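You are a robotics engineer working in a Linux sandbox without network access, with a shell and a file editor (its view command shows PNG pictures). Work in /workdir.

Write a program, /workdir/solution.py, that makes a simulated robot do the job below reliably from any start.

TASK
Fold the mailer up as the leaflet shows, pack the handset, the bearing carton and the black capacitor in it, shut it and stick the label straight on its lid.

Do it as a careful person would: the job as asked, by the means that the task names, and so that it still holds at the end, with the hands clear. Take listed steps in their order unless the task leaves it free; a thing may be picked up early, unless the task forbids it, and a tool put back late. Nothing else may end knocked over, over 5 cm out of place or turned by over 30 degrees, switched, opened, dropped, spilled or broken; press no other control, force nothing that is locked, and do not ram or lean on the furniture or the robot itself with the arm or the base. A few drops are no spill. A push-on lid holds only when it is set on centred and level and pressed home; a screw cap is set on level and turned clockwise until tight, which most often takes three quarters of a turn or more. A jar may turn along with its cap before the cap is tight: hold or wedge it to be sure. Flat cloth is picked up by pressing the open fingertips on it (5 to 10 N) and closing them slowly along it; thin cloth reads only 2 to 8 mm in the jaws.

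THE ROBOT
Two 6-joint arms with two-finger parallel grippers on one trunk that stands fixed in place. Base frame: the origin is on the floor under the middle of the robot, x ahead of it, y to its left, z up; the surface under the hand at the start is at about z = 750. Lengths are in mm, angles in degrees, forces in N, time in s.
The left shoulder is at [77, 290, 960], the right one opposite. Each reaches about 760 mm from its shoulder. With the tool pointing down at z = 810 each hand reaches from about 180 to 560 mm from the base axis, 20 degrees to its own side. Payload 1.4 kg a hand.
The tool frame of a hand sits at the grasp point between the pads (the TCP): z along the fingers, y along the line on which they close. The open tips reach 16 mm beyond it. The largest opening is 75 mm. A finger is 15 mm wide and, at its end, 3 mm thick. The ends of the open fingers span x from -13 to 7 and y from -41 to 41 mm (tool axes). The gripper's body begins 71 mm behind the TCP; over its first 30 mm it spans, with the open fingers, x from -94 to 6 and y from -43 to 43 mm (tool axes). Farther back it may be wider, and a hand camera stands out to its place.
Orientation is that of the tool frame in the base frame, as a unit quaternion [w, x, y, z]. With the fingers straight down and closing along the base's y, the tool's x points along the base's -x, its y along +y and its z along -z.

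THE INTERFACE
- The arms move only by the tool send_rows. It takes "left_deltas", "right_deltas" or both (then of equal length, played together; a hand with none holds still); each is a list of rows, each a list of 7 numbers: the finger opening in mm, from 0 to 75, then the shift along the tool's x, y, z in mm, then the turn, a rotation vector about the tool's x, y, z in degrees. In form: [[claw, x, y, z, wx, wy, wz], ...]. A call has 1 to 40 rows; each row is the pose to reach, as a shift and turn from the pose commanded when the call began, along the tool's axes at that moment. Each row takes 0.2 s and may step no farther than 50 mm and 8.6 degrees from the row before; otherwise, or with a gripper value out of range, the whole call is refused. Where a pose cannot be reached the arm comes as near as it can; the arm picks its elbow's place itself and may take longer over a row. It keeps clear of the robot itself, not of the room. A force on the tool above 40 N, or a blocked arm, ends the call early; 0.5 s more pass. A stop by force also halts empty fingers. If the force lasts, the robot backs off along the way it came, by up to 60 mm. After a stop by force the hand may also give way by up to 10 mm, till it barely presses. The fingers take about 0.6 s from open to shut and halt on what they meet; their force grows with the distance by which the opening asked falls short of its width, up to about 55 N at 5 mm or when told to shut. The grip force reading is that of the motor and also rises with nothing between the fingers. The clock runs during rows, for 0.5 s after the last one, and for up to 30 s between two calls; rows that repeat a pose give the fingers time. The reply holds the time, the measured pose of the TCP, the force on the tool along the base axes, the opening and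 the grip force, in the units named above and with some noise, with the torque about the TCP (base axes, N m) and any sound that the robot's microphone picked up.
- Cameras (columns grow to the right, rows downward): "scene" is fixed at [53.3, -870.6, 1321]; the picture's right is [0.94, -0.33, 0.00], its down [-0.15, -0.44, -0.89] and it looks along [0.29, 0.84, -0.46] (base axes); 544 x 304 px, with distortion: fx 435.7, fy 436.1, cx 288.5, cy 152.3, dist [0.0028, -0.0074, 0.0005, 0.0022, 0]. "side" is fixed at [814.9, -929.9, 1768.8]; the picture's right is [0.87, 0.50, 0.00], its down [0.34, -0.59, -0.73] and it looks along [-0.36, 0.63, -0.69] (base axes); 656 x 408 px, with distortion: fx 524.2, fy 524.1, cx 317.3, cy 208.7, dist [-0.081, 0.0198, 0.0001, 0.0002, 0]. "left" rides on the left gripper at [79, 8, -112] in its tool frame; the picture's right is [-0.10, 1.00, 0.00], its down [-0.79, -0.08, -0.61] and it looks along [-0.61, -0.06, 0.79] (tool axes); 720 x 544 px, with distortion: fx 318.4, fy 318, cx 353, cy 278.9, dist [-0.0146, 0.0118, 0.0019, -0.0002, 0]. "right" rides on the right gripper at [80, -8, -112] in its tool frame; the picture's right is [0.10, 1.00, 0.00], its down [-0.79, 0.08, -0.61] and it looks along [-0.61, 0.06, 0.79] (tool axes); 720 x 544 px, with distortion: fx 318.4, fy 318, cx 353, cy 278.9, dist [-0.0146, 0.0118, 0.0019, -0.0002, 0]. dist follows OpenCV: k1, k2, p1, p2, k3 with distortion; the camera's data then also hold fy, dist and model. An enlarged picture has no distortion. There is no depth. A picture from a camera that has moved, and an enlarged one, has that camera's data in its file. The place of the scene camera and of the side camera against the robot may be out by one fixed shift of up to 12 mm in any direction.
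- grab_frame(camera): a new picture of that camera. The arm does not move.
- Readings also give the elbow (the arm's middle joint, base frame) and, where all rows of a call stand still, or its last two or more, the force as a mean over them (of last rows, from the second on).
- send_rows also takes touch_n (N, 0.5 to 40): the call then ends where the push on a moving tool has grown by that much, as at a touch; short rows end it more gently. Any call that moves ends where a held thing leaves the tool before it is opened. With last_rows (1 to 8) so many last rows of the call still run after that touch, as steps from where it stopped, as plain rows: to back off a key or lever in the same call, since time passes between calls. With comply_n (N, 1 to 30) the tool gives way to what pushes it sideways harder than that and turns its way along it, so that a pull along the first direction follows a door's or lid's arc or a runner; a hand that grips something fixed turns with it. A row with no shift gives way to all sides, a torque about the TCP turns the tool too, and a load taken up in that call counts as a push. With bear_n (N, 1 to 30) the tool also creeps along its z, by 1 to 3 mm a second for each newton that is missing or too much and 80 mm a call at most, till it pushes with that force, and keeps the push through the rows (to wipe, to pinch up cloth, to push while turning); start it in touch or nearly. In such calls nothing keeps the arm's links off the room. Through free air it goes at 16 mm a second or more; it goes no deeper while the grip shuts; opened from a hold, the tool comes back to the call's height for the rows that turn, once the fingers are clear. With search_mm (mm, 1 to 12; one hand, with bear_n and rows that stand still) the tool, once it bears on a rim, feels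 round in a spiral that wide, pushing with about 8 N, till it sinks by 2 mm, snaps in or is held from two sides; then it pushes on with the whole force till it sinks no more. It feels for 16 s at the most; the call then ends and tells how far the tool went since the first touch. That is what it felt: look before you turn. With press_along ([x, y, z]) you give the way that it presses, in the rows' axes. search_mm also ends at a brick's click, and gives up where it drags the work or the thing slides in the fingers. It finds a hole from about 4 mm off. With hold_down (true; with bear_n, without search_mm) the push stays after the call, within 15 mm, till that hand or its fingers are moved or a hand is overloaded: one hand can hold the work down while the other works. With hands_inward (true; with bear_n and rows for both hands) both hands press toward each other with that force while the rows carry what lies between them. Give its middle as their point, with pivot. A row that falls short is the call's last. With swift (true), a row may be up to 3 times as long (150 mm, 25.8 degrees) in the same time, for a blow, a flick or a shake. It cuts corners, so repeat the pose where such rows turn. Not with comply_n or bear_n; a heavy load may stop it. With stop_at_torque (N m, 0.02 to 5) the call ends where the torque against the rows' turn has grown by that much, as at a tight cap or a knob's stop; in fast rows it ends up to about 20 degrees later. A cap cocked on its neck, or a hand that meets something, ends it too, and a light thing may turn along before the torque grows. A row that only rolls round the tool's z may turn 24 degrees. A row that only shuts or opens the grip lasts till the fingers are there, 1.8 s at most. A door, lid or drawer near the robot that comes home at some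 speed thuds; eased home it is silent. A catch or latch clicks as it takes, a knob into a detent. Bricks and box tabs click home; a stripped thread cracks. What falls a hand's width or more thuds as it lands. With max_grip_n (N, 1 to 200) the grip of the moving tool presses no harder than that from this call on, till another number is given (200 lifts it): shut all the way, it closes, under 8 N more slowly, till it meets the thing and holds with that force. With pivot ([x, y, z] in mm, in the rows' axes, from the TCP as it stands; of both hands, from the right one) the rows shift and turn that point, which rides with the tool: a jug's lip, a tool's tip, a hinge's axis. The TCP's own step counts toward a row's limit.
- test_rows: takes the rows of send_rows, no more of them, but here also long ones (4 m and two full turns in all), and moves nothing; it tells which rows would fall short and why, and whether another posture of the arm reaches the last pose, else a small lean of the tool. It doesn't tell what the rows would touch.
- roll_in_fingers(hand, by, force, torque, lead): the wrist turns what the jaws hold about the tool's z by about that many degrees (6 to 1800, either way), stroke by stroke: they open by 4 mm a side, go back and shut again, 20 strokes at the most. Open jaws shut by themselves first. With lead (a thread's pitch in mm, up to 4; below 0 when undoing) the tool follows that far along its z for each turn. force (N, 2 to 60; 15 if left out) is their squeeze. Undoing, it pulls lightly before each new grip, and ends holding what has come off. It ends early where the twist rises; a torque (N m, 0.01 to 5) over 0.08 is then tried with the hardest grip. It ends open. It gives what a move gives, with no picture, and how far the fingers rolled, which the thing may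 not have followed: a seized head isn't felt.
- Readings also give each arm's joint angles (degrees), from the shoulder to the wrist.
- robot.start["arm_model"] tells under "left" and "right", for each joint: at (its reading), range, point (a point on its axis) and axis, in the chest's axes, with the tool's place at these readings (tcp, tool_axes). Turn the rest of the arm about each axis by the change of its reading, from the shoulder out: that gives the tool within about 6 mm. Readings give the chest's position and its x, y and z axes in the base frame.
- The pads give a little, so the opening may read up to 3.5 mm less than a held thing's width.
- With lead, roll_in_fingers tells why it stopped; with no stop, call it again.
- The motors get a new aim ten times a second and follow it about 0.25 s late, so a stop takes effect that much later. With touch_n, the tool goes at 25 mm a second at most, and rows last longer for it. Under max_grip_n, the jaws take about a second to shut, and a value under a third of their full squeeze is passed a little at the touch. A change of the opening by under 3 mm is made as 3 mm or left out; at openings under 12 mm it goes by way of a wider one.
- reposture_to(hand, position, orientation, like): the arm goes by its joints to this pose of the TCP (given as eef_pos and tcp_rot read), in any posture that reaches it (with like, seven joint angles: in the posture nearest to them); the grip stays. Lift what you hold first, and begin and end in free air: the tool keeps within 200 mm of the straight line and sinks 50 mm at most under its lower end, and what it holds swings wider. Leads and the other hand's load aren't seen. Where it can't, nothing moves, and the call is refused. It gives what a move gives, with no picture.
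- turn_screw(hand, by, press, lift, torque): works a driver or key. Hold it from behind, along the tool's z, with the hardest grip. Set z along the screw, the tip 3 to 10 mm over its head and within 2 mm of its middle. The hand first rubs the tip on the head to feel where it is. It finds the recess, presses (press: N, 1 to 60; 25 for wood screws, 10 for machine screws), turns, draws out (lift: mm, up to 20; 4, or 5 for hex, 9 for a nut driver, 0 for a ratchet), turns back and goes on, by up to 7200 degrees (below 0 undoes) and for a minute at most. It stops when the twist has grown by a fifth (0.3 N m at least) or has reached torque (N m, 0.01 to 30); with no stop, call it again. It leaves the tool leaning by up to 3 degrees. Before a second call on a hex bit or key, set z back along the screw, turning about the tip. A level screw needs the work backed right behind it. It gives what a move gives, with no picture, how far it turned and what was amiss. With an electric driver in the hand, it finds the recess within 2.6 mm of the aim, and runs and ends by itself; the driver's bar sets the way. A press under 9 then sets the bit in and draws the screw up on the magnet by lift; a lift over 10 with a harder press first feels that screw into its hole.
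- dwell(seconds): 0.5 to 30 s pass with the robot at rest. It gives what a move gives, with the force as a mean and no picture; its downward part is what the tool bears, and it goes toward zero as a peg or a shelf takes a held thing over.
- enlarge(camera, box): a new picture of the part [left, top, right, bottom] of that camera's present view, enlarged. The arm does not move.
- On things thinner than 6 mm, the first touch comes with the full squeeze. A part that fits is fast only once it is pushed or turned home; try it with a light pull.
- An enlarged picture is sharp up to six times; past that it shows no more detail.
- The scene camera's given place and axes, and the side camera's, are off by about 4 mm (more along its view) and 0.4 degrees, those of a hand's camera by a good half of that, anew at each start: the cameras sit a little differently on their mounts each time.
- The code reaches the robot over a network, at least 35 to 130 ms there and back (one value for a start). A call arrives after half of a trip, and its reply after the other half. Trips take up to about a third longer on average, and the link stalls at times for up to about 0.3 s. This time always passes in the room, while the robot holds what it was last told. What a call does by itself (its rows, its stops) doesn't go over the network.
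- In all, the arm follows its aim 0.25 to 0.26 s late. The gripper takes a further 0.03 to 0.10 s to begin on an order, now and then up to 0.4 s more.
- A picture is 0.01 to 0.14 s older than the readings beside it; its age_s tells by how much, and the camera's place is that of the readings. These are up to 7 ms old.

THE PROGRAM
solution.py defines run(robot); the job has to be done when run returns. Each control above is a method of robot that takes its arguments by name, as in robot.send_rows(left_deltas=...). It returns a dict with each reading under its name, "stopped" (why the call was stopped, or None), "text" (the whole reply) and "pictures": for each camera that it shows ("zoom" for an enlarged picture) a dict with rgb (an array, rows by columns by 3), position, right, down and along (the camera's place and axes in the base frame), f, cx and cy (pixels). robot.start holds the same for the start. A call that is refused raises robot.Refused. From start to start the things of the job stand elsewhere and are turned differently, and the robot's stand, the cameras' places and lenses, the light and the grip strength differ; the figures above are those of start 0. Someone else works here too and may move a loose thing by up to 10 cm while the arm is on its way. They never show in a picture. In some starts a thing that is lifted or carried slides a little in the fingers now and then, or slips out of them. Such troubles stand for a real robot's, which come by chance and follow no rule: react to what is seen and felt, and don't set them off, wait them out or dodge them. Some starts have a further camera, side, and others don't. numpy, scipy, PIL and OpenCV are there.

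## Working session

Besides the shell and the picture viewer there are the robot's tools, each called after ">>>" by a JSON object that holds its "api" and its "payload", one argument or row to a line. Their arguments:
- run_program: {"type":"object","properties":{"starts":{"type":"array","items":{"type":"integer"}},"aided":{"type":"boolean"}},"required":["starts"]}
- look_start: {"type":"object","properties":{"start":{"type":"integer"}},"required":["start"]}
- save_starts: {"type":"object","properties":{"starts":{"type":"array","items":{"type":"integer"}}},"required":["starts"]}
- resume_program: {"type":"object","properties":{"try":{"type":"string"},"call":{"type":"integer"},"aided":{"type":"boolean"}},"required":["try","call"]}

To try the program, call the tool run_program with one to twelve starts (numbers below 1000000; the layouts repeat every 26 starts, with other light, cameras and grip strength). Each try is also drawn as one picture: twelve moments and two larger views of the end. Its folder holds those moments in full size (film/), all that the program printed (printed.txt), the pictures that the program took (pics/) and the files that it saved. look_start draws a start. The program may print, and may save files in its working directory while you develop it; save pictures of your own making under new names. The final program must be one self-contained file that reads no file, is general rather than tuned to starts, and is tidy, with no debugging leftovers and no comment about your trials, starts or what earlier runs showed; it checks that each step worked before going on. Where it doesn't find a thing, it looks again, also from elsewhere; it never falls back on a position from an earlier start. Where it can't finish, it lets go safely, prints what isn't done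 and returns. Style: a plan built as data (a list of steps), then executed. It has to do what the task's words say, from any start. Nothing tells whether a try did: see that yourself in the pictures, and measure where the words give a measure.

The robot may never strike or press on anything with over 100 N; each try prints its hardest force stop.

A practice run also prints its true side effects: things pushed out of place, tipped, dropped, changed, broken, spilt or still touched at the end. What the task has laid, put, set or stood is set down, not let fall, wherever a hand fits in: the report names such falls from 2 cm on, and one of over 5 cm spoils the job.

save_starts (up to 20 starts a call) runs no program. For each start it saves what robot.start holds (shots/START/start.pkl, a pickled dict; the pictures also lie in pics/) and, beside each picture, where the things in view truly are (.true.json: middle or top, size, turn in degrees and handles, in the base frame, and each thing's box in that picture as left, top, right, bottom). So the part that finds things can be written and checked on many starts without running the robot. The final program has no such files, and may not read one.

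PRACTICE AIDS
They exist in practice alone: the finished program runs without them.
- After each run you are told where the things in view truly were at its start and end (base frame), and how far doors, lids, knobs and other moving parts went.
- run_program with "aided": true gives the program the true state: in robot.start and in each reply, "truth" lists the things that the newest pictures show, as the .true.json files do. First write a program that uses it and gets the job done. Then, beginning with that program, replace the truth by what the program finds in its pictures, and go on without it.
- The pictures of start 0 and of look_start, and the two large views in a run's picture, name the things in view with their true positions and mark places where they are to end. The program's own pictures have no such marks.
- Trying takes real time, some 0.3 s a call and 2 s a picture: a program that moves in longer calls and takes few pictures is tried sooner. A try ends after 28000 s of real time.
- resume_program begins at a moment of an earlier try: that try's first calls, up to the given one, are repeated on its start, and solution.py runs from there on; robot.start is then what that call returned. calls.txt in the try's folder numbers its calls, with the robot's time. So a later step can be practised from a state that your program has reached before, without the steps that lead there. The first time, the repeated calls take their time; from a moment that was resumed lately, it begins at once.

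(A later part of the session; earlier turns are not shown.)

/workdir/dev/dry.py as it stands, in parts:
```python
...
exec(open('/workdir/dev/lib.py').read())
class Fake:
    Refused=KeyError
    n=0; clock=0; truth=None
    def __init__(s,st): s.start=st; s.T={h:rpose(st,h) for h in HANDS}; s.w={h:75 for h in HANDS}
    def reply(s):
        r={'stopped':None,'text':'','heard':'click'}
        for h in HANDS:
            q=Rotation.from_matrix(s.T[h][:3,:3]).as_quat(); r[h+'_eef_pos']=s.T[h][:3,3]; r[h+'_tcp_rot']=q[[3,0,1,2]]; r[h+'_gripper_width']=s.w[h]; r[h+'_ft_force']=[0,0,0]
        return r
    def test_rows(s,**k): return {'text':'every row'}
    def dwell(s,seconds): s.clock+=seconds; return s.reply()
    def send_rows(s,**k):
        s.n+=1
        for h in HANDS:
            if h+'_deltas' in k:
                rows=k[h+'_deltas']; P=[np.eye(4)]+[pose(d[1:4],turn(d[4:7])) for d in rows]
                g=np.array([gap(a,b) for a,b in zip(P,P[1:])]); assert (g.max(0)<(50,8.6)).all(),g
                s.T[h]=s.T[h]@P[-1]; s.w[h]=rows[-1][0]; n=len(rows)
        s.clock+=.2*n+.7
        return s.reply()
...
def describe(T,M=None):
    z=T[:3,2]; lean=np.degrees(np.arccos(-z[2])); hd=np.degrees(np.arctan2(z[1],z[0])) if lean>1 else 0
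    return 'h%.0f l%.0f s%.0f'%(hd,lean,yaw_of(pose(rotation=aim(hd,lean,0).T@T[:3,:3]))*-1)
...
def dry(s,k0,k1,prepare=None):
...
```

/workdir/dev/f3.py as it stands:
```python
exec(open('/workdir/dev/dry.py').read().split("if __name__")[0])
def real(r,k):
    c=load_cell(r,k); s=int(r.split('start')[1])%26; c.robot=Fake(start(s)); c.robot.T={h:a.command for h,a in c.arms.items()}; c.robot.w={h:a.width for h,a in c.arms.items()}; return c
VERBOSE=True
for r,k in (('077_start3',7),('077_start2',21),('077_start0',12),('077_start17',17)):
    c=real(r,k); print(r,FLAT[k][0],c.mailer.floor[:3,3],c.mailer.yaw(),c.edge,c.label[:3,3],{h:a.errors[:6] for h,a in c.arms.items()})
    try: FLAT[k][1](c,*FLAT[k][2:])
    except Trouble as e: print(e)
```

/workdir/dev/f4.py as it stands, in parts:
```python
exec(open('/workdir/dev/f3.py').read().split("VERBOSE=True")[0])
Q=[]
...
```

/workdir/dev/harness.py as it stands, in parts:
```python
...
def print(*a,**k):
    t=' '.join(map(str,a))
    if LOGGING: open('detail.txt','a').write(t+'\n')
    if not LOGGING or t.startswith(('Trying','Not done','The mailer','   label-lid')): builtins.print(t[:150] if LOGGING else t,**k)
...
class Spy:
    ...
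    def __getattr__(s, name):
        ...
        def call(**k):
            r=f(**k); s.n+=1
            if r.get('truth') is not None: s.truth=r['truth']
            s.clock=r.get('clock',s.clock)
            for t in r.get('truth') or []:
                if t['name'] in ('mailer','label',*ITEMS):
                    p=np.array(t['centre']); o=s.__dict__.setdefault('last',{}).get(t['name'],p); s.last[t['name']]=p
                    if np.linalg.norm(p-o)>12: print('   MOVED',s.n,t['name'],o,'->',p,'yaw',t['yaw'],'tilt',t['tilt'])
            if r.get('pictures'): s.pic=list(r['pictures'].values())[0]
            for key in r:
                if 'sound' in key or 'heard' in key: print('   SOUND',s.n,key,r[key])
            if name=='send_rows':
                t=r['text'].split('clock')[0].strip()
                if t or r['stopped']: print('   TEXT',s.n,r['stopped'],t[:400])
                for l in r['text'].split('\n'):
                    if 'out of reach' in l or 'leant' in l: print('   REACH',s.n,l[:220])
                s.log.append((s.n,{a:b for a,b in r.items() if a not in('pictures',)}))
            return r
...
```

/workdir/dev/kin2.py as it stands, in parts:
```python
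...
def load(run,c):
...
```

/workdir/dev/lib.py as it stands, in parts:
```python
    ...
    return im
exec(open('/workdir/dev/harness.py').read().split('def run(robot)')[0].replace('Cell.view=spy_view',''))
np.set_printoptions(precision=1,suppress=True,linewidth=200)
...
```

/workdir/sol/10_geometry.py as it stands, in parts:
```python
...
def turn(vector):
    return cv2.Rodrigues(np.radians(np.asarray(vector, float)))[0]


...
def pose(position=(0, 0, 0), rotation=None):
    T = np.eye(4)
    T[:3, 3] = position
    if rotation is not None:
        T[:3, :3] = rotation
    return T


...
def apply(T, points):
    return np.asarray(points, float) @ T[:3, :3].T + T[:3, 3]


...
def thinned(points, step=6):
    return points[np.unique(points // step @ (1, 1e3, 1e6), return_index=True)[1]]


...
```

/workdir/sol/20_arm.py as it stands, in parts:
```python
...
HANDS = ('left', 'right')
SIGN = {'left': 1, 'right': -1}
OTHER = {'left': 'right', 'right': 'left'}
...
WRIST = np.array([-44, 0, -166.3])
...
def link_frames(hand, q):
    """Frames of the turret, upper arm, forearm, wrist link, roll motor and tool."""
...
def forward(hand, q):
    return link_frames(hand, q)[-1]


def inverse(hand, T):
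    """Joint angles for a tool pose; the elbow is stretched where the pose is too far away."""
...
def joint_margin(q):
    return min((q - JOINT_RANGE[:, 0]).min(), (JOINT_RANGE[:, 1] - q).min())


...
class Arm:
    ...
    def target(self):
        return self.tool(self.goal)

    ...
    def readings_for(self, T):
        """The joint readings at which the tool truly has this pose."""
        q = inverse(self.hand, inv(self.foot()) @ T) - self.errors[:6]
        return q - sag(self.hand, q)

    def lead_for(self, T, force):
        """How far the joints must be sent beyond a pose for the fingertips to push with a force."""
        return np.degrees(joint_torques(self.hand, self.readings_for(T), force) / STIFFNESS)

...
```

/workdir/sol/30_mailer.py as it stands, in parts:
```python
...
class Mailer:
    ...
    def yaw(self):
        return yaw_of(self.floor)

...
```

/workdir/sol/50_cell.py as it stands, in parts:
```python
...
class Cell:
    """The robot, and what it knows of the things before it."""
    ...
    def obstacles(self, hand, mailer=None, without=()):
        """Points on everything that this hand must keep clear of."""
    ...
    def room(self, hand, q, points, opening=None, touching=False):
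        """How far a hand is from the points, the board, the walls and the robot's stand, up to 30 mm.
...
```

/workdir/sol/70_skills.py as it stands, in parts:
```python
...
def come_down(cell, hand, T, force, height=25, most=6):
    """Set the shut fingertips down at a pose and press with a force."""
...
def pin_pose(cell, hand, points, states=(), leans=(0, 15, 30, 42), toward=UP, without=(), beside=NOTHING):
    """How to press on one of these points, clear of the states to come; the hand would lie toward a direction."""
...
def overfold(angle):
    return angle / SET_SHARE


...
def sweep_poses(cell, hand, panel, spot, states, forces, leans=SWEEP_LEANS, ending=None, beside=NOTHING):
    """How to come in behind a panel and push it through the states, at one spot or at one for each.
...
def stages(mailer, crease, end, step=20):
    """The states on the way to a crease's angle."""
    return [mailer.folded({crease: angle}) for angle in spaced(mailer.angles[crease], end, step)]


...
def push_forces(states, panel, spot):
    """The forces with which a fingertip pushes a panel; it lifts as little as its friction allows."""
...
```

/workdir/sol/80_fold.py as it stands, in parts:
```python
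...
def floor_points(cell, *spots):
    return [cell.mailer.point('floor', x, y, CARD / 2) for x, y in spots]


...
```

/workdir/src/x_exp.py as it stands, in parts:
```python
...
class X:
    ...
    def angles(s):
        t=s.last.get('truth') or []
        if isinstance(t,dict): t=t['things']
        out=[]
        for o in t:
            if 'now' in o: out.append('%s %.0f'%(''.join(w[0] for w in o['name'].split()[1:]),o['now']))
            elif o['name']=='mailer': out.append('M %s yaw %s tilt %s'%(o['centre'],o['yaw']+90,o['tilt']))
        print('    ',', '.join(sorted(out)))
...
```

```bash
cd /workdir && cp -r sol sol_bak_ctx12 && python3 - <<'E'
s=open('dev/dry.py').read()
s=s.replace("""    def test_rows(s,**k): return {'text':'every row'}
""","""    def test_rows(s,**k):
        n=len(next(iter(k.values())))
        for i in range(n):
            P={h:s.T[h]@pose(k[h+'_deltas'][i][1:4],turn(k[h+'_deltas'][i][4:7])) if h+'_deltas' in k else s.T[h] for h in HANDS}
            w={h:k[h+'_deltas'][i][0] if h+'_deltas' in k else s.w[h] for h in HANDS}
            if arm_gap(P,w)<0: s.refusals+=1; return {'text':'falls short: row %d (other arm)'%(i+1)}
        return {'text':'every row'}
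    refusals=0
""")
s=s.replace("class Fake:","""_layout,_P=pickle.load(open('/workdir/dev/sph9.pkl','rb'))
_X=np.array([(x,sg*y,z,r) for (l,kind),(x,y,z,r) in zip(_layout,_P) for sg in ((1,-1) if kind else (0,))]); _L=np.array([l if l<6 or sg>0 else 7 for l,kind in _layout for sg in ((1,-1) if kind else (0,))])
def arm_gap(P,w):
    C=[]
    for h in HANDS:
        F=list(link_frames(h,inverse(h,P[h]))); sg=SIGN[h]; M=np.diag([1,sg,1,1.]); A=np.array([f@M for f in F+[F[5]@pose((0,sg*w[h]/2,0)),F[5]@pose((0,-sg*w[h]/2,0))]])
        C.append(np.einsum('sij,sj->si',A[_L,:3],np.c_[_X[:,:3],np.ones(len(_X))]))
    return (np.linalg.norm(C[0][:,None]-C[1],axis=2)-_X[:,3][:,None]-_X[:,3]).min()
class Fake:""")
open('dev/dry.py','w').write(s)
s=open('dev/f3.py').read()
open('dev/f3.py','w').write(s.split('VERBOSE=True')[0])
s=open('dev/harness.py').read()
s=s.replace("            if name=='send_rows':","            if name=='test_rows' and 'every row' not in r['text']: print('   VERDICT',s.n,r['text'][:200].replace('\\n',' '))\n            if name=='send_rows':")
open('dev/harness.py','w').write(s)
E
cat > dev/f6.py <<'E'
exec(open('/workdir/dev/f3.py').read())
import sys
for r in ('077_start0','077_start17','077_start2'):
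  for piny,pushy in ((35,-50),(20,-25),(15,-15),(10,-10),(0,0),(30,0),(0,-30),(-10,-35)):
    c=real(r,12); states=stages(c.mailer,'front',overfold(84))
    try:
        T=pin_pose(c,'left',floor_points(c,(26,piny)),states,(14,20,26,34,42),(0,1,1))
        come_down(c,'left',T,18); a=c.arms['left']; rl=c.room('left',a.goal,thinned(np.vstack([c.obstacles('left',s) for s in states])),0,True)
        F=push_forces(states,'front',(-98,pushy)); P=sweep_poses(c,'right','front',(-98,pushy),states,F)
        b=c.arms['right']
        print(r,piny,pushy,describe(T),'r%.0f'%rl,'|',' '.join('%s r%.0f g%.0f;'%(describe(p),c.room('right',b.readings_for(p),c.obstacles('right',s,('front',)),0,True),arm_gap({'left':a.command,'right':forward('right',b.readings_for(p)+b.lead_for(p,f))},dict(left=0,right=0))) for p,s,f in list(zip(P[2:],states,F))[::2]+[(P[-1],states[-1],F[-1])]),flush=True)
    except Trouble as e: print(r,piny,pushy,e)
E
OMP_NUM_THREADS=1 timeout 550 python3 dev/f6.py
```

```text
077_start0 35 -50 the right hand has no room for its work
077_start0 20 -25 the right hand has no room for its work
077_start0 15 -15 the right hand has no room for its work
077_start0 10 -10 the right hand has no room for its work
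077_start0 0 0 the right hand has no room for its work
077_start0 30 0 the right hand has no room for its work
077_start0 0 -30 the right hand has no room for its work
077_start0 -10 -35 the right hand has no room for its work
077_start17 35 -50 the right hand has no room for its work
077_start17 20 -25 the right hand has no room for its work
077_start17 15 -15 the right hand has no room for its work
077_start17 10 -10 h-11 l20 s-75 r8 | h34 l57 s60 r13 g2; h34 l57 s90 r18 g5; h34 l57 s90 r18 g3; h4 l57 s90 r8 g0; h4 l57 s90 r8 g0;
077_start17 0 0 the right hand has no room for its work
077_start17 30 0 the right hand has no room for its work
077_start17 0 -30 the right hand has no room for its work
077_start17 -10 -35 the right hand has no room for its work
077_start2 35 -50 h-27 l26 s-60 r5 | h3 l45 s90 r19 g18; h33 l57 s90 r25 g29; h33 l57 s90 r26 g18; h33 l57 s90 r17 g14; h33 l57 s90 r17 g14;
077_start2 20 -25 the right hand has no room for its work
077_start2 15 -15 h-27 l26 s-60 r5 | h3 l45 s90 r19 g11; h33 l57 s90 r24 g15; h33 l57 s120 r16 g15; h33 l57 s120 r4 g1; h33 l57 s120 r4 g1;
077_start2 10 -10 h-27 l26 s-60 r5 | h33 l57 s60 r15 g6; h33 l57 s90 r23 g17; h33 l57 s120 r17 g10; h33 l57 s120 r4 g3; h33 l57 s120 r4 g3;
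077_start2 0 0 the right hand has no room for its work
077_start2 30 0 h-27 l26 s-60 r5 | h3 l45 s90 r19 g11; h33 l57 s90 r23 g13; h33 l57 s120 r16 g15; h33 l57 s120 r4 g3; h33 l57 s120 r4 g3;
077_start2 0 -30 the right hand has no room for its work
077_start2 -10 -35 h3 l20 s-90 r8 | h3 l45 s90 r19 g3; h-27 l45 s150 r18 g13; h-27 l45 s150 r2 g2; h-27 l57 s120 r4 g1; h-27 l57 s120 r4 g1;
```

```bash
cd /workdir && cat > dev/f6.py <<'E'
exec(open('/workdir/dev/f3.py').read())
import sys
for r in sys.argv[1:]:
  for pinx,piny,pushy,leans in ((26,72,55,(45,57)),(26,72,40,(45,57)),(26,72,55,(34,)),(26,60,40,(34,45,57)),(26,78,60,(45,57,65)),(26,100,70,(45,57,65))):
    c=real(r,12); states=stages(c.mailer,'front',overfold(85))
    try:
        T=pin_pose(c,'left',floor_points(c,(pinx,piny)),states,leans,(0,1,0.5))
        come_down(c,'left',T,16); a=c.arms['left']; rl=c.room('left',a.goal,thinned(np.vstack([c.obstacles('left',s) for s in states])),0,True)
        print(r,pinx,piny,pushy,describe(T),'r%.0f m%.0f'%(rl,joint_margin(a.goal+a.lead)),'|',end=' ')
        F=push_forces(states,'front',(-98,pushy)); P=sweep_poses(c,'right','front',(-98,pushy),states,F)
        b=c.arms['right']
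        print(' '.join('%s r%.0f g%.0f;'%(describe(p),c.room('right',b.readings_for(p),c.obstacles('right',s,('front',)),0,True),arm_gap({'left':a.command,'right':forward('right',b.readings_for(p)+b.lead_for(p,f))},dict(left=0,right=0))) for p,s,f in list(zip(P[2:],states,F))[::2]+[(P[-1],states[-1],F[-1])]),flush=True)
    except Trouble as e: print(r,piny,pushy,e)
E
(OMP_NUM_THREADS=1 timeout 550 python3 dev/f6.py 077_start0 077_start2 > dev/d0.txt &  OMP_NUM_THREADS=1 timeout 550 python3 dev/f6.py 077_start17 077_start12 > dev/d1.txt; wait); cat dev/d0.txt dev/d1.txt; ls runs | grep 077
```

```text
077_start0 26 72 55 h-72 l45 s-45 r6 m41 | 077_start0 72 55 the right hand has no room for its work
077_start0 26 72 40 h-72 l45 s-45 r6 m41 | 077_start0 72 40 the right hand has no room for its work
077_start0 26 72 55 h-57 l34 s-45 r4 m51 | 077_start0 72 55 the right hand has no room for its work
077_start0 26 60 40 h-72 l45 s-30 r4 m49 | 077_start0 60 40 the right hand has no room for its work
077_start0 26 78 60 h-72 l45 s-30 r10 m47 | 077_start0 78 60 the right hand has no room for its work
077_start0 26 100 70 h-57 l57 s75 r12 m39 | 077_start0 100 70 the right hand has no room for its work
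077_start2 26 72 55 h-72 l45 s-45 r6 m28 | 077_start2 72 55 the right hand has no room for its work
077_start2 26 72 40 h-72 l45 s-45 r6 m28 | 077_start2 72 40 the right hand has no room for its work
077_start2 26 72 55 h-57 l34 s-45 r5 m42 | 077_start2 72 55 the right hand has no room for its work
077_start2 26 60 40 h-72 l45 s-45 r3 m30 | h3 l45 s90 r15 g9; h33 l57 s90 r22 g16; h33 l57 s90 r22 g12; h33 l57 s90 r10 g23; h33 l57 s90 r10 g23;
077_start2 26 78 60 h-57 l57 s90 r4 m38 | 077_start2 78 60 the right hand has no room for its work
077_start2 26 100 70 h-57 l57 s75 r12 m38 | 077_start2 100 70 the right hand has no room for its work
077_start17 26 72 55 h-71 l45 s-45 r6 m37 | 077_start17 72 55 the right hand has no room for its work
077_start17 26 72 40 h-71 l45 s-45 r6 m37 | 077_start17 72 40 the right hand has no room for its work
077_start17 26 72 55 h-56 l34 s-45 r5 m47 | 077_start17 72 55 the right hand has no room for its work
077_start17 26 60 40 h-41 l34 s-45 r3 m48 | 077_start17 60 40 the right hand has no room for its work
077_start17 26 78 60 h-71 l45 s-30 r10 m44 | 077_start17 78 60 the right hand has no room for its work
077_start17 26 100 70 h-56 l57 s75 r12 m37 | 077_start17 100 70 the right hand has no room for its work
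077_start12 26 72 55 h-72 l45 s-45 r6 m45 | 077_start12 72 55 the right hand has no room for its work
077_start12 26 72 40 h-72 l45 s-45 r6 m45 | 077_start12 72 40 the right hand has no room for its work
077_start12 26 72 55 h-57 l34 s-45 r5 m56 | 077_start12 72 55 the right hand has no room for its work
077_start12 26 60 40 h-42 l34 s-30 r3 m61 | 077_start12 60 40 the right hand has no room for its work
077_start12 26 78 60 h-57 l57 s90 r5 m42 | 077_start12 78 60 the right hand has no room for its work
077_start12 26 100 70 h-57 l57 s75 r12 m41 | 077_start12 100 70 the right hand has no room for its work
077_start0
077_start1
077_start11
077_start12
077_start17
077_start2
077_start20
077_start22
077_start23
077_start3
077_start5
077_start7
```

```bash
cd /workdir && cat > dev/f7.py <<'E'
exec(open('/workdir/dev/f3.py').read())
_ref=Cell.refusal
def refusal(s,hand,poses,forces):
    k=_ref(s,hand,poses,forces); b=s.arms[hand]; o=s.arms[OTHER[hand]]
    print('   refusal',k,' '.join('%s g%.0f;'%(describe(p),arm_gap({o.hand:o.command,hand:forward(hand,b.readings_for(p)+b.lead_for(p,f))},dict(left=0,right=0))) for p,f in zip(poses,forces)))
    return k
Cell.refusal=refusal; VERBOSE=True
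r='077_start0'
for pinx,piny,pushy,leans in ((26,72,40,(45,57)),(26,35,-50,(14,20,26,34))):
    c=real(r,12); states=stages(c.mailer,'front',overfold(85)); print(c.mailer.floor[:3,3],c.mailer.yaw(),c.mailer.angles['front'],c.mailer.angles['back'])
    T=pin_pose(c,'left',floor_points(c,(pinx,piny)),states,leans,(0,1,0.5))
    come_down(c,'left',T,16); a=c.arms['left']; print(a.target()[:3,3],a.command[:3,3],describe(a.command),apply(a.target(),WRIST),apply(a.command,WRIST))
    F=push_forces(states,'front',(-98,pushy))
    try: P=sweep_poses(c,'right','front',(-98,pushy),states,F)
    except Trouble as e: print(e)
E
OMP_NUM_THREADS=1 python3 dev/f7.py; grep -A8 "== 12" runs/077_start0/detail.txt | cut -c1-250
```

```text
[432.9 -31.8 762.9] 2.6882795516100235 24.12436859933305 86.48590807140842
     l h-72 l45 s-45 r6 m39 | h-72 l45 s-45 r7 m39
[452.9  51.5 778.6] [389.1  92.5 707.1] h-86 l34 s-21 [394.3 133.1 918.2] [369.3 150.9 867.8]
      scene 0 allowed 105 reach 49 room 8 ['h33 l30 s60 r19 m39', 'h3 l30 s90 r19 m55', 'h-27 l30 s120 r17 m39', 'h63 l45 s30 r16 m18']
      scene 1 allowed 105 reach 48 room 0 ['h3 l45 s90 r-20 m49', 'h33 l57 s60 r-21 m22', 'h33 l45 s90 r-23 m27', 'h3 l45 s120 r-24 m46']
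      scene 2 allowed 105 reach 48 room 1 ['h3 l45 s90 r10 m49', 'h33 l57 s60 r-1 m22', 'h33 l45 s90 r-16 m27', 'h3 l45 s120 r-16 m46']
      scene 3 allowed 207 reach 101 room 45 ['h33 l45 s60 r29 m31', 'h33 l30 s60 r23 m45', 'h63 l30 s60 r22 m37', 'h63 l30 s90 r21 m18']
      scene 4 allowed 337 reach 165 room 87 ['h63 l45 s-0 r30 m32', 'h93 l45 s60 r30 m12', 'h33 l57 s60 r29 m24', 'h33 l45 s30 r29 m34']
      scene 5 allowed 431 reach 210 room 98 ['h33 l30 s120 r30 m18', 'h33 l30 s-60 r30 m44', 'h63 l45 s-60 r30 m35', 'h63 l45 s90 r29 m16']
      scene 6 allowed 517 reach 218 room 71 ['h63 l45 s90 r29 m14', 'h63 l45 s-60 r29 m40', 'h63 l30 s90 r29 m13', 'h33 l30 s-60 r28 m49']
      scene 7 allowed 553 reach 215 room 56 ['h63 l45 s90 r27 m13', 'h33 l45 s120 r26 m13', 'h33 l45 s-90 r25 m24', 'h33 l45 s-60 r25 m35']
      scene 8 allowed 572 reach 214 room 34 ['h63 l57 s90 r25 m14', 'h33 l45 s-90 r23 m25', 'h33 l57 s-90 r22 m25', 'h33 l45 s-60 r22 m37']
the right hand has no room for its work
[432.9 -31.8 762.9] 2.6882795516100235 24.12436859933305 86.48590807140842
     l h-27 l26 s-60 r4 m68 | h-27 l26 s-60 r15 m63
[451.7   8.3 780. ] [394.9  46.4 713.4] h-29 l11 s-56 [387.1  -1.2 939.1] [371.1  17.9 881.3]
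      scene 0 allowed 109 reach 46 room 12 ['h33 l30 s60 r19 m21', 'h3 l30 s90 r19 m33', 'h63 l45 s30 r18 m7', 'h-27 l30 s120 r16 m52']
      scene 1 allowed 109 reach 55 room 0 ['h3 l45 s90 r-19 m26', 'h33 l57 s60 r-21 m4', 'h33 l57 s90 r-22 m4', 'h3 l57 s90 r-23 m22']
      scene 2 allowed 109 reach 55 room 1 ['h3 l45 s90 r14 m26', 'h33 l57 s60 r2 m4', 'h3 l57 s90 r-16 m22', 'h33 l45 s90 r-16 m9']
      scene 3 allowed 212 reach 114 room 40 ['h3 l45 s90 r28 m28', 'h-27 l30 s150 r22 m49', 'h33 l45 s30 r20 m14', 'h3 l30 s120 r20 m32']
      scene 4 allowed 342 reach 191 room 63 ['h3 l45 s90 r28 m30', 'h3 l45 s120 r24 m26', 'h33 l30 s90 r23 m26', 'h33 l45 s90 r21 m12']
      scene 5 allowed 431 reach 246 room 72 ['h33 l45 s90 r28 m15', 'h33 l57 s90 r27 m7', 'h3 l57 s90 r27 m25', 'h3 l45 s120 r23 m28']
      scene 6 allowed 520 reach 276 room 65 ['h33 l57 s90 r26 m9', 'h33 l45 s90 r24 m17', 'h33 l45 s120 r23 m5', 'h3 l57 s-60 r23 m13']
      scene 7 allowed 554 reach 274 room 56 ['h33 l57 s90 r22 m12', 'h63 l57 s90 r20 m4', 'h33 l45 s120 r19 m3', 'h63 l45 s-60 r17 m37']
      scene 8 allowed 572 reach 265 room 34 ['h63 l57 s90 r18 m3', 'h63 l57 s-60 r17 m32', 'h33 l45 s-90 r17 m23', 'h33 l57 s-60 r17 m17']
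the right hand has no room for its work
== 12 raise_front_wall  (call 194)
FAILED Trouble('the right hand has no room for its work') ['raise_front_wall:1908', 'fold_over:1560', 'sweep:1538', 'sweep_poses:1502', 'choose:959']
   [206 ] l tip(m) [24.7 38.4  1.9] miss [ 1.4 -3.3  3. ] F [-4.3  2.9 21. ] w 0.0
   [206 ] r tip(m) [ -74.3 -135.8  135.5] miss [-0.3  1.   0.3] F [-0.2  0.5  1. ] w 0.0
   [210 t224 fail] M [432.9 -31.8 762.9] yaw 2.7 (true [431.4 -31.7 763. ] 3 tilt 0) front 24/26 back 86/86 lid 5/5
Trying to fold the front wall up: the right hand has no room for its work
   [230 t236 recovered] M [431.8 -31.1 762.9] yaw 2.8 (true [430.4 -31.7 763. ] 3 tilt 0) front 25/? back 86/? lid 5/5
== 12 raise_front_wall  (call 230)
FAILED Trouble('the right hand has no room for its work') ['raise_front_wall:1908', 'fold_over:1560', 'sweep:1538', 'sweep_poses:1502', 'choose:959']
   [241 ] l tip(m) [23.4 37.6  1.9] miss [ 2.6 -2.4  3. ] F [-6.9  3.2 21.5] w 0.0
   [241 ] r tip(m) [ -66.8 -135.8  134.9] miss [0.3 0.9 0.8] F [-0.2  0.4  0.9] w 0.0
   [245 t246 fail] M [431.8 -31.1 762.9] yaw 2.8 (true [430.4 -31.7 763. ] 3 tilt 0) front 25/26 back 86/86 lid 5/5
Trying to fold the front wall up: the right hand has no room for its work
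   [265 t258 recovered] M [431.1 -31.4 762.9] yaw 2.8 (true [429.4 -31.7 763. ] 3 tilt 0) front 24/? back 86/? lid 5/5
== 12 raise_front_wall  (call 265)
FAILED Trouble('the right hand has no room for its work') ['raise_front_wall:1908', 'fold_over:1560', 'sweep:1538', 'sweep_poses:1502', 'choose:959']
   [276 ] l tip(m) [23.7 36.9  2.1] miss [ 2.3 -1.7  2.9] F [-5.1  2.  21.3] w 0.0
   [276 ] r tip(m) [ -67.6 -134.9  135.4] miss [0.1 1.1 0.1] F [ 2.2  0.5 -0.8] w 0.0
   [280 t268 fail] M [431.1 -31.4 762.9] yaw 2.8 (true [429.4 -31.7 763. ] 3 tilt 0) front 24/26 back 86/85 lid 5/5
Trying to fold the front wall up: the right hand has no room for its work
   [300 t280 recovered] M [430.9 -31.3 762.9] yaw 2.9 (true [429.4 -31.7 763. ] 3 tilt 0) front 24/? back 86/? lid 5/5
Not done: fold the front wall up; fold the left ears in and roll the left wall over them; fold the right ears in and roll the right wall over them; pack the bearing carton; pack the black capacitor; pack the handset; fold the tuck and the right wing 
   [309 t290 end] M [430.9 -31.3 762.9] yaw 2.9 (true [429.4 -31.7 763. ] 3 tilt 0) front 24/? back 86/? lid 5/?
```

```bash
cd /workdir && sed -i 's/c=real(r,12); states/c=real(r,12); c.mailer=c.mailer.folded({"front":34}); states/; s/for pinx,piny,pushy,leans in .*/for pinx,piny,pushy,leans in ((26,35,-50,(14,20,26,34)),(26,15,-15,(14,20,26,34)),(26,72,55,(45,57)),(26,72,40,(45,57)),(26,60,40,(34,45,57)),(26,78,60,(45,57,65)),(26,78,45,(45,57,65))):/' dev/f6.py
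(OMP_NUM_THREADS=1 timeout 550 python3 dev/f6.py 077_start0 077_start2 > dev/d0.txt &  OMP_NUM_THREADS=1 timeout 550 python3 dev/f6.py 077_start17 077_start12 > dev/d1.txt; wait); cat dev/d0.txt dev/d1.txt
```

```text
077_start0 26 35 -50 h-27 l26 s-60 r5 m66 | h33 l45 s60 r18 g33; h63 l45 s60 r14 g35; h63 l57 s60 r20 g49; h63 l57 s60 r11 g46; h63 l57 s60 r11 g46;
077_start0 26 15 -15 h-27 l26 s-60 r5 m63 | h33 l45 s60 r23 g2; h33 l57 s90 r19 g3; h3 l57 s120 r14 g9; h3 l57 s120 r3 g1; h3 l57 s120 r3 g1;
077_start0 26 72 55 h-72 l45 s-45 r6 m41 | h33 l45 s60 r18 g25; h33 l57 s60 r19 g24; h33 l57 s90 r20 g19; h63 l57 s90 r24 g36; h63 l57 s90 r24 g36;
077_start0 26 72 40 h-72 l45 s-45 r6 m41 | h33 l45 s60 r20 g34; h33 l45 s60 r23 g34; h33 l57 s90 r25 g32; h33 l57 s90 r14 g36; h33 l57 s90 r14 g36;
077_start0 26 60 40 h-42 l34 s-45 r3 m53 | h33 l45 s60 r20 g7; h33 l57 s90 r18 g2; h33 l57 s90 r14 g12; h3 l57 s120 r3 g10; h3 l57 s120 r3 g10;
077_start0 26 78 60 h-57 l57 s90 r5 m40 | h33 l45 s60 r15 g30; h63 l30 s30 r16 g68; h63 l30 s30 r20 g70; h63 l30 s30 r22 g64; h63 l30 s30 r22 g64;
077_start0 26 78 45 h-57 l57 s90 r5 m40 | h33 l45 s60 r20 g44; h33 l45 s60 r23 g54; h63 l30 s30 r27 g84; h63 l30 s30 r23 g75; h63 l30 s30 r23 g75;
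077_start2 26 35 -50 h-27 l26 s-60 r5 m55 | h33 l45 s60 r18 g21; h33 l57 s90 r25 g26; h33 l57 s90 r26 g16; h33 l57 s90 r16 g14; h33 l57 s90 r16 g14;
077_start2 26 15 -15 h-27 l26 s-60 r5 m59 | h33 l45 s60 r22 g10; h33 l57 s90 r27 g13; h33 l57 s90 r15 g4; h33 l57 s120 r3 g6; h33 l57 s120 r3 g6;
077_start2 26 72 55 h-72 l45 s-45 r6 m28 | h33 l45 s60 r18 g19; h33 l57 s60 r19 g14; h33 l57 s90 r20 g10; h63 l57 s90 r24 g29; h63 l57 s90 r24 g29;
077_start2 26 72 40 h-72 l45 s-45 r6 m28 | h33 l45 s60 r19 g21; h33 l45 s60 r23 g23; h33 l57 s90 r26 g23; h33 l57 s90 r15 g24; h33 l57 s90 r15 g24;
077_start2 26 60 40 h-42 l34 s-45 r3 m42 | h33 l45 s60 r19 g2; h33 l45 s90 r20 g4; h3 l57 s120 r15 g8; h33 l57 s120 r3 g9; h33 l57 s120 r3 g9;
077_start2 26 78 60 h-57 l57 s90 r5 m38 | h33 l45 s60 r14 g14; h63 l30 s30 r16 g57; h63 l30 s30 r20 g56; h63 l30 s30 r22 g43; h63 l30 s30 r22 g43;
077_start2 26 78 45 h-57 l57 s90 r5 m38 | h33 l45 s60 r19 g29; h33 l45 s60 r23 g50; h63 l30 s30 r27 g71; h63 l30 s30 r23 g55; h63 l30 s30 r23 g55;
077_start17 26 35 -50 h-11 l20 s-75 r9 m57 | h34 l45 s60 r18 g13; h34 l57 s60 r18 g15; h34 l57 s90 r24 g25; h34 l57 s90 r14 g22; h34 l57 s90 r14 g22;
077_start17 26 15 -15 h-11 l20 s-75 r9 m54 | h34 l45 s60 r22 g1; h4 l45 s90 r30 g2; h4 l57 s90 r16 g4; h4 l45 s90 r-1 g0; h4 l45 s90 r-1 g0;
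077_start17 26 72 55 h-71 l45 s-45 r6 m37 | h34 l45 s60 r18 g32; h34 l57 s60 r19 g23; h34 l57 s90 r20 g7; h64 l57 s90 r24 g27; h64 l57 s90 r24 g27;
077_start17 26 72 40 h-71 l45 s-45 r6 m37 | h34 l45 s60 r19 g36; h34 l45 s60 r23 g27; h34 l57 s90 r26 g20; h34 l57 s90 r15 g35; h34 l57 s90 r15 g35;
077_start17 26 60 40 h-41 l34 s-45 r3 m48 | h34 l45 s60 r19 g10; h34 l57 s90 r17 g6; h34 l57 s120 r14 g12; h4 l57 s120 r3 g6; h4 l57 s120 r3 g6;
077_start17 26 78 60 h-71 l45 s-30 r10 m44 | h34 l45 s60 r15 g26; h34 l45 s60 r18 g14; h34 l57 s90 r21 g14; h34 l57 s90 r18 g3; h34 l57 s90 r18 g3;
077_start17 26 78 45 h-71 l45 s-30 r10 m44 | h34 l45 s60 r19 g29; h34 l45 s60 r28 g26; h34 l57 s90 r27 g20; h34 l57 s90 r24 g7; h34 l57 s90 r24 g7;
077_start12 26 35 -50 h-27 l26 s-60 r6 m64 | h3 l45 s90 r24 g22; h63 l45 s60 r14 g40; h63 l57 s60 r20 g37; h63 l57 s60 r11 g42; h63 l57 s60 r11 g42;
077_start12 26 15 -15 h-27 l26 s-60 r6 m61 | h3 l45 s90 r23 g9; h3 l57 s90 r22 g16; h3 l57 s120 r16 g11; h33 l57 s120 r3 g13; h33 l57 s120 r3 g13;
077_start12 26 72 55 h-72 l45 s-45 r6 m45 | h3 l45 s90 r7 g20; h33 l45 s90 r21 g34; h33 l45 s120 r22 g14; h33 l45 s120 r15 g15; h33 l45 s120 r15 g15;
077_start12 26 72 40 h-72 l45 s-45 r6 m45 | h33 l45 s60 r18 g34; h33 l45 s60 r23 g34; h33 l57 s90 r26 g28; h33 l57 s90 r15 g26; h33 l57 s90 r15 g26;
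077_start12 26 60 40 h-42 l34 s-45 r3 m59 | h33 l45 s60 r18 g4; h33 l57 s90 r18 g18; h33 l57 s120 r14 g24; h33 l57 s120 r2 g7; h33 l57 s120 r2 g7;
077_start12 26 78 60 h-57 l57 s90 r5 m42 | h33 l57 s60 r13 g39; h33 l57 s60 r18 g56; h63 l30 s30 r20 g62; h63 l30 s30 r22 g61; h63 l30 s30 r22 g61;
077_start12 26 78 45 h-57 l57 s90 r5 m42 | h33 l45 s60 r18 g41; h33 l45 s60 r23 g65; h63 l30 s30 r27 g75; h63 l30 s30 r23 g75; h63 l30 s30 r23 g75;
```

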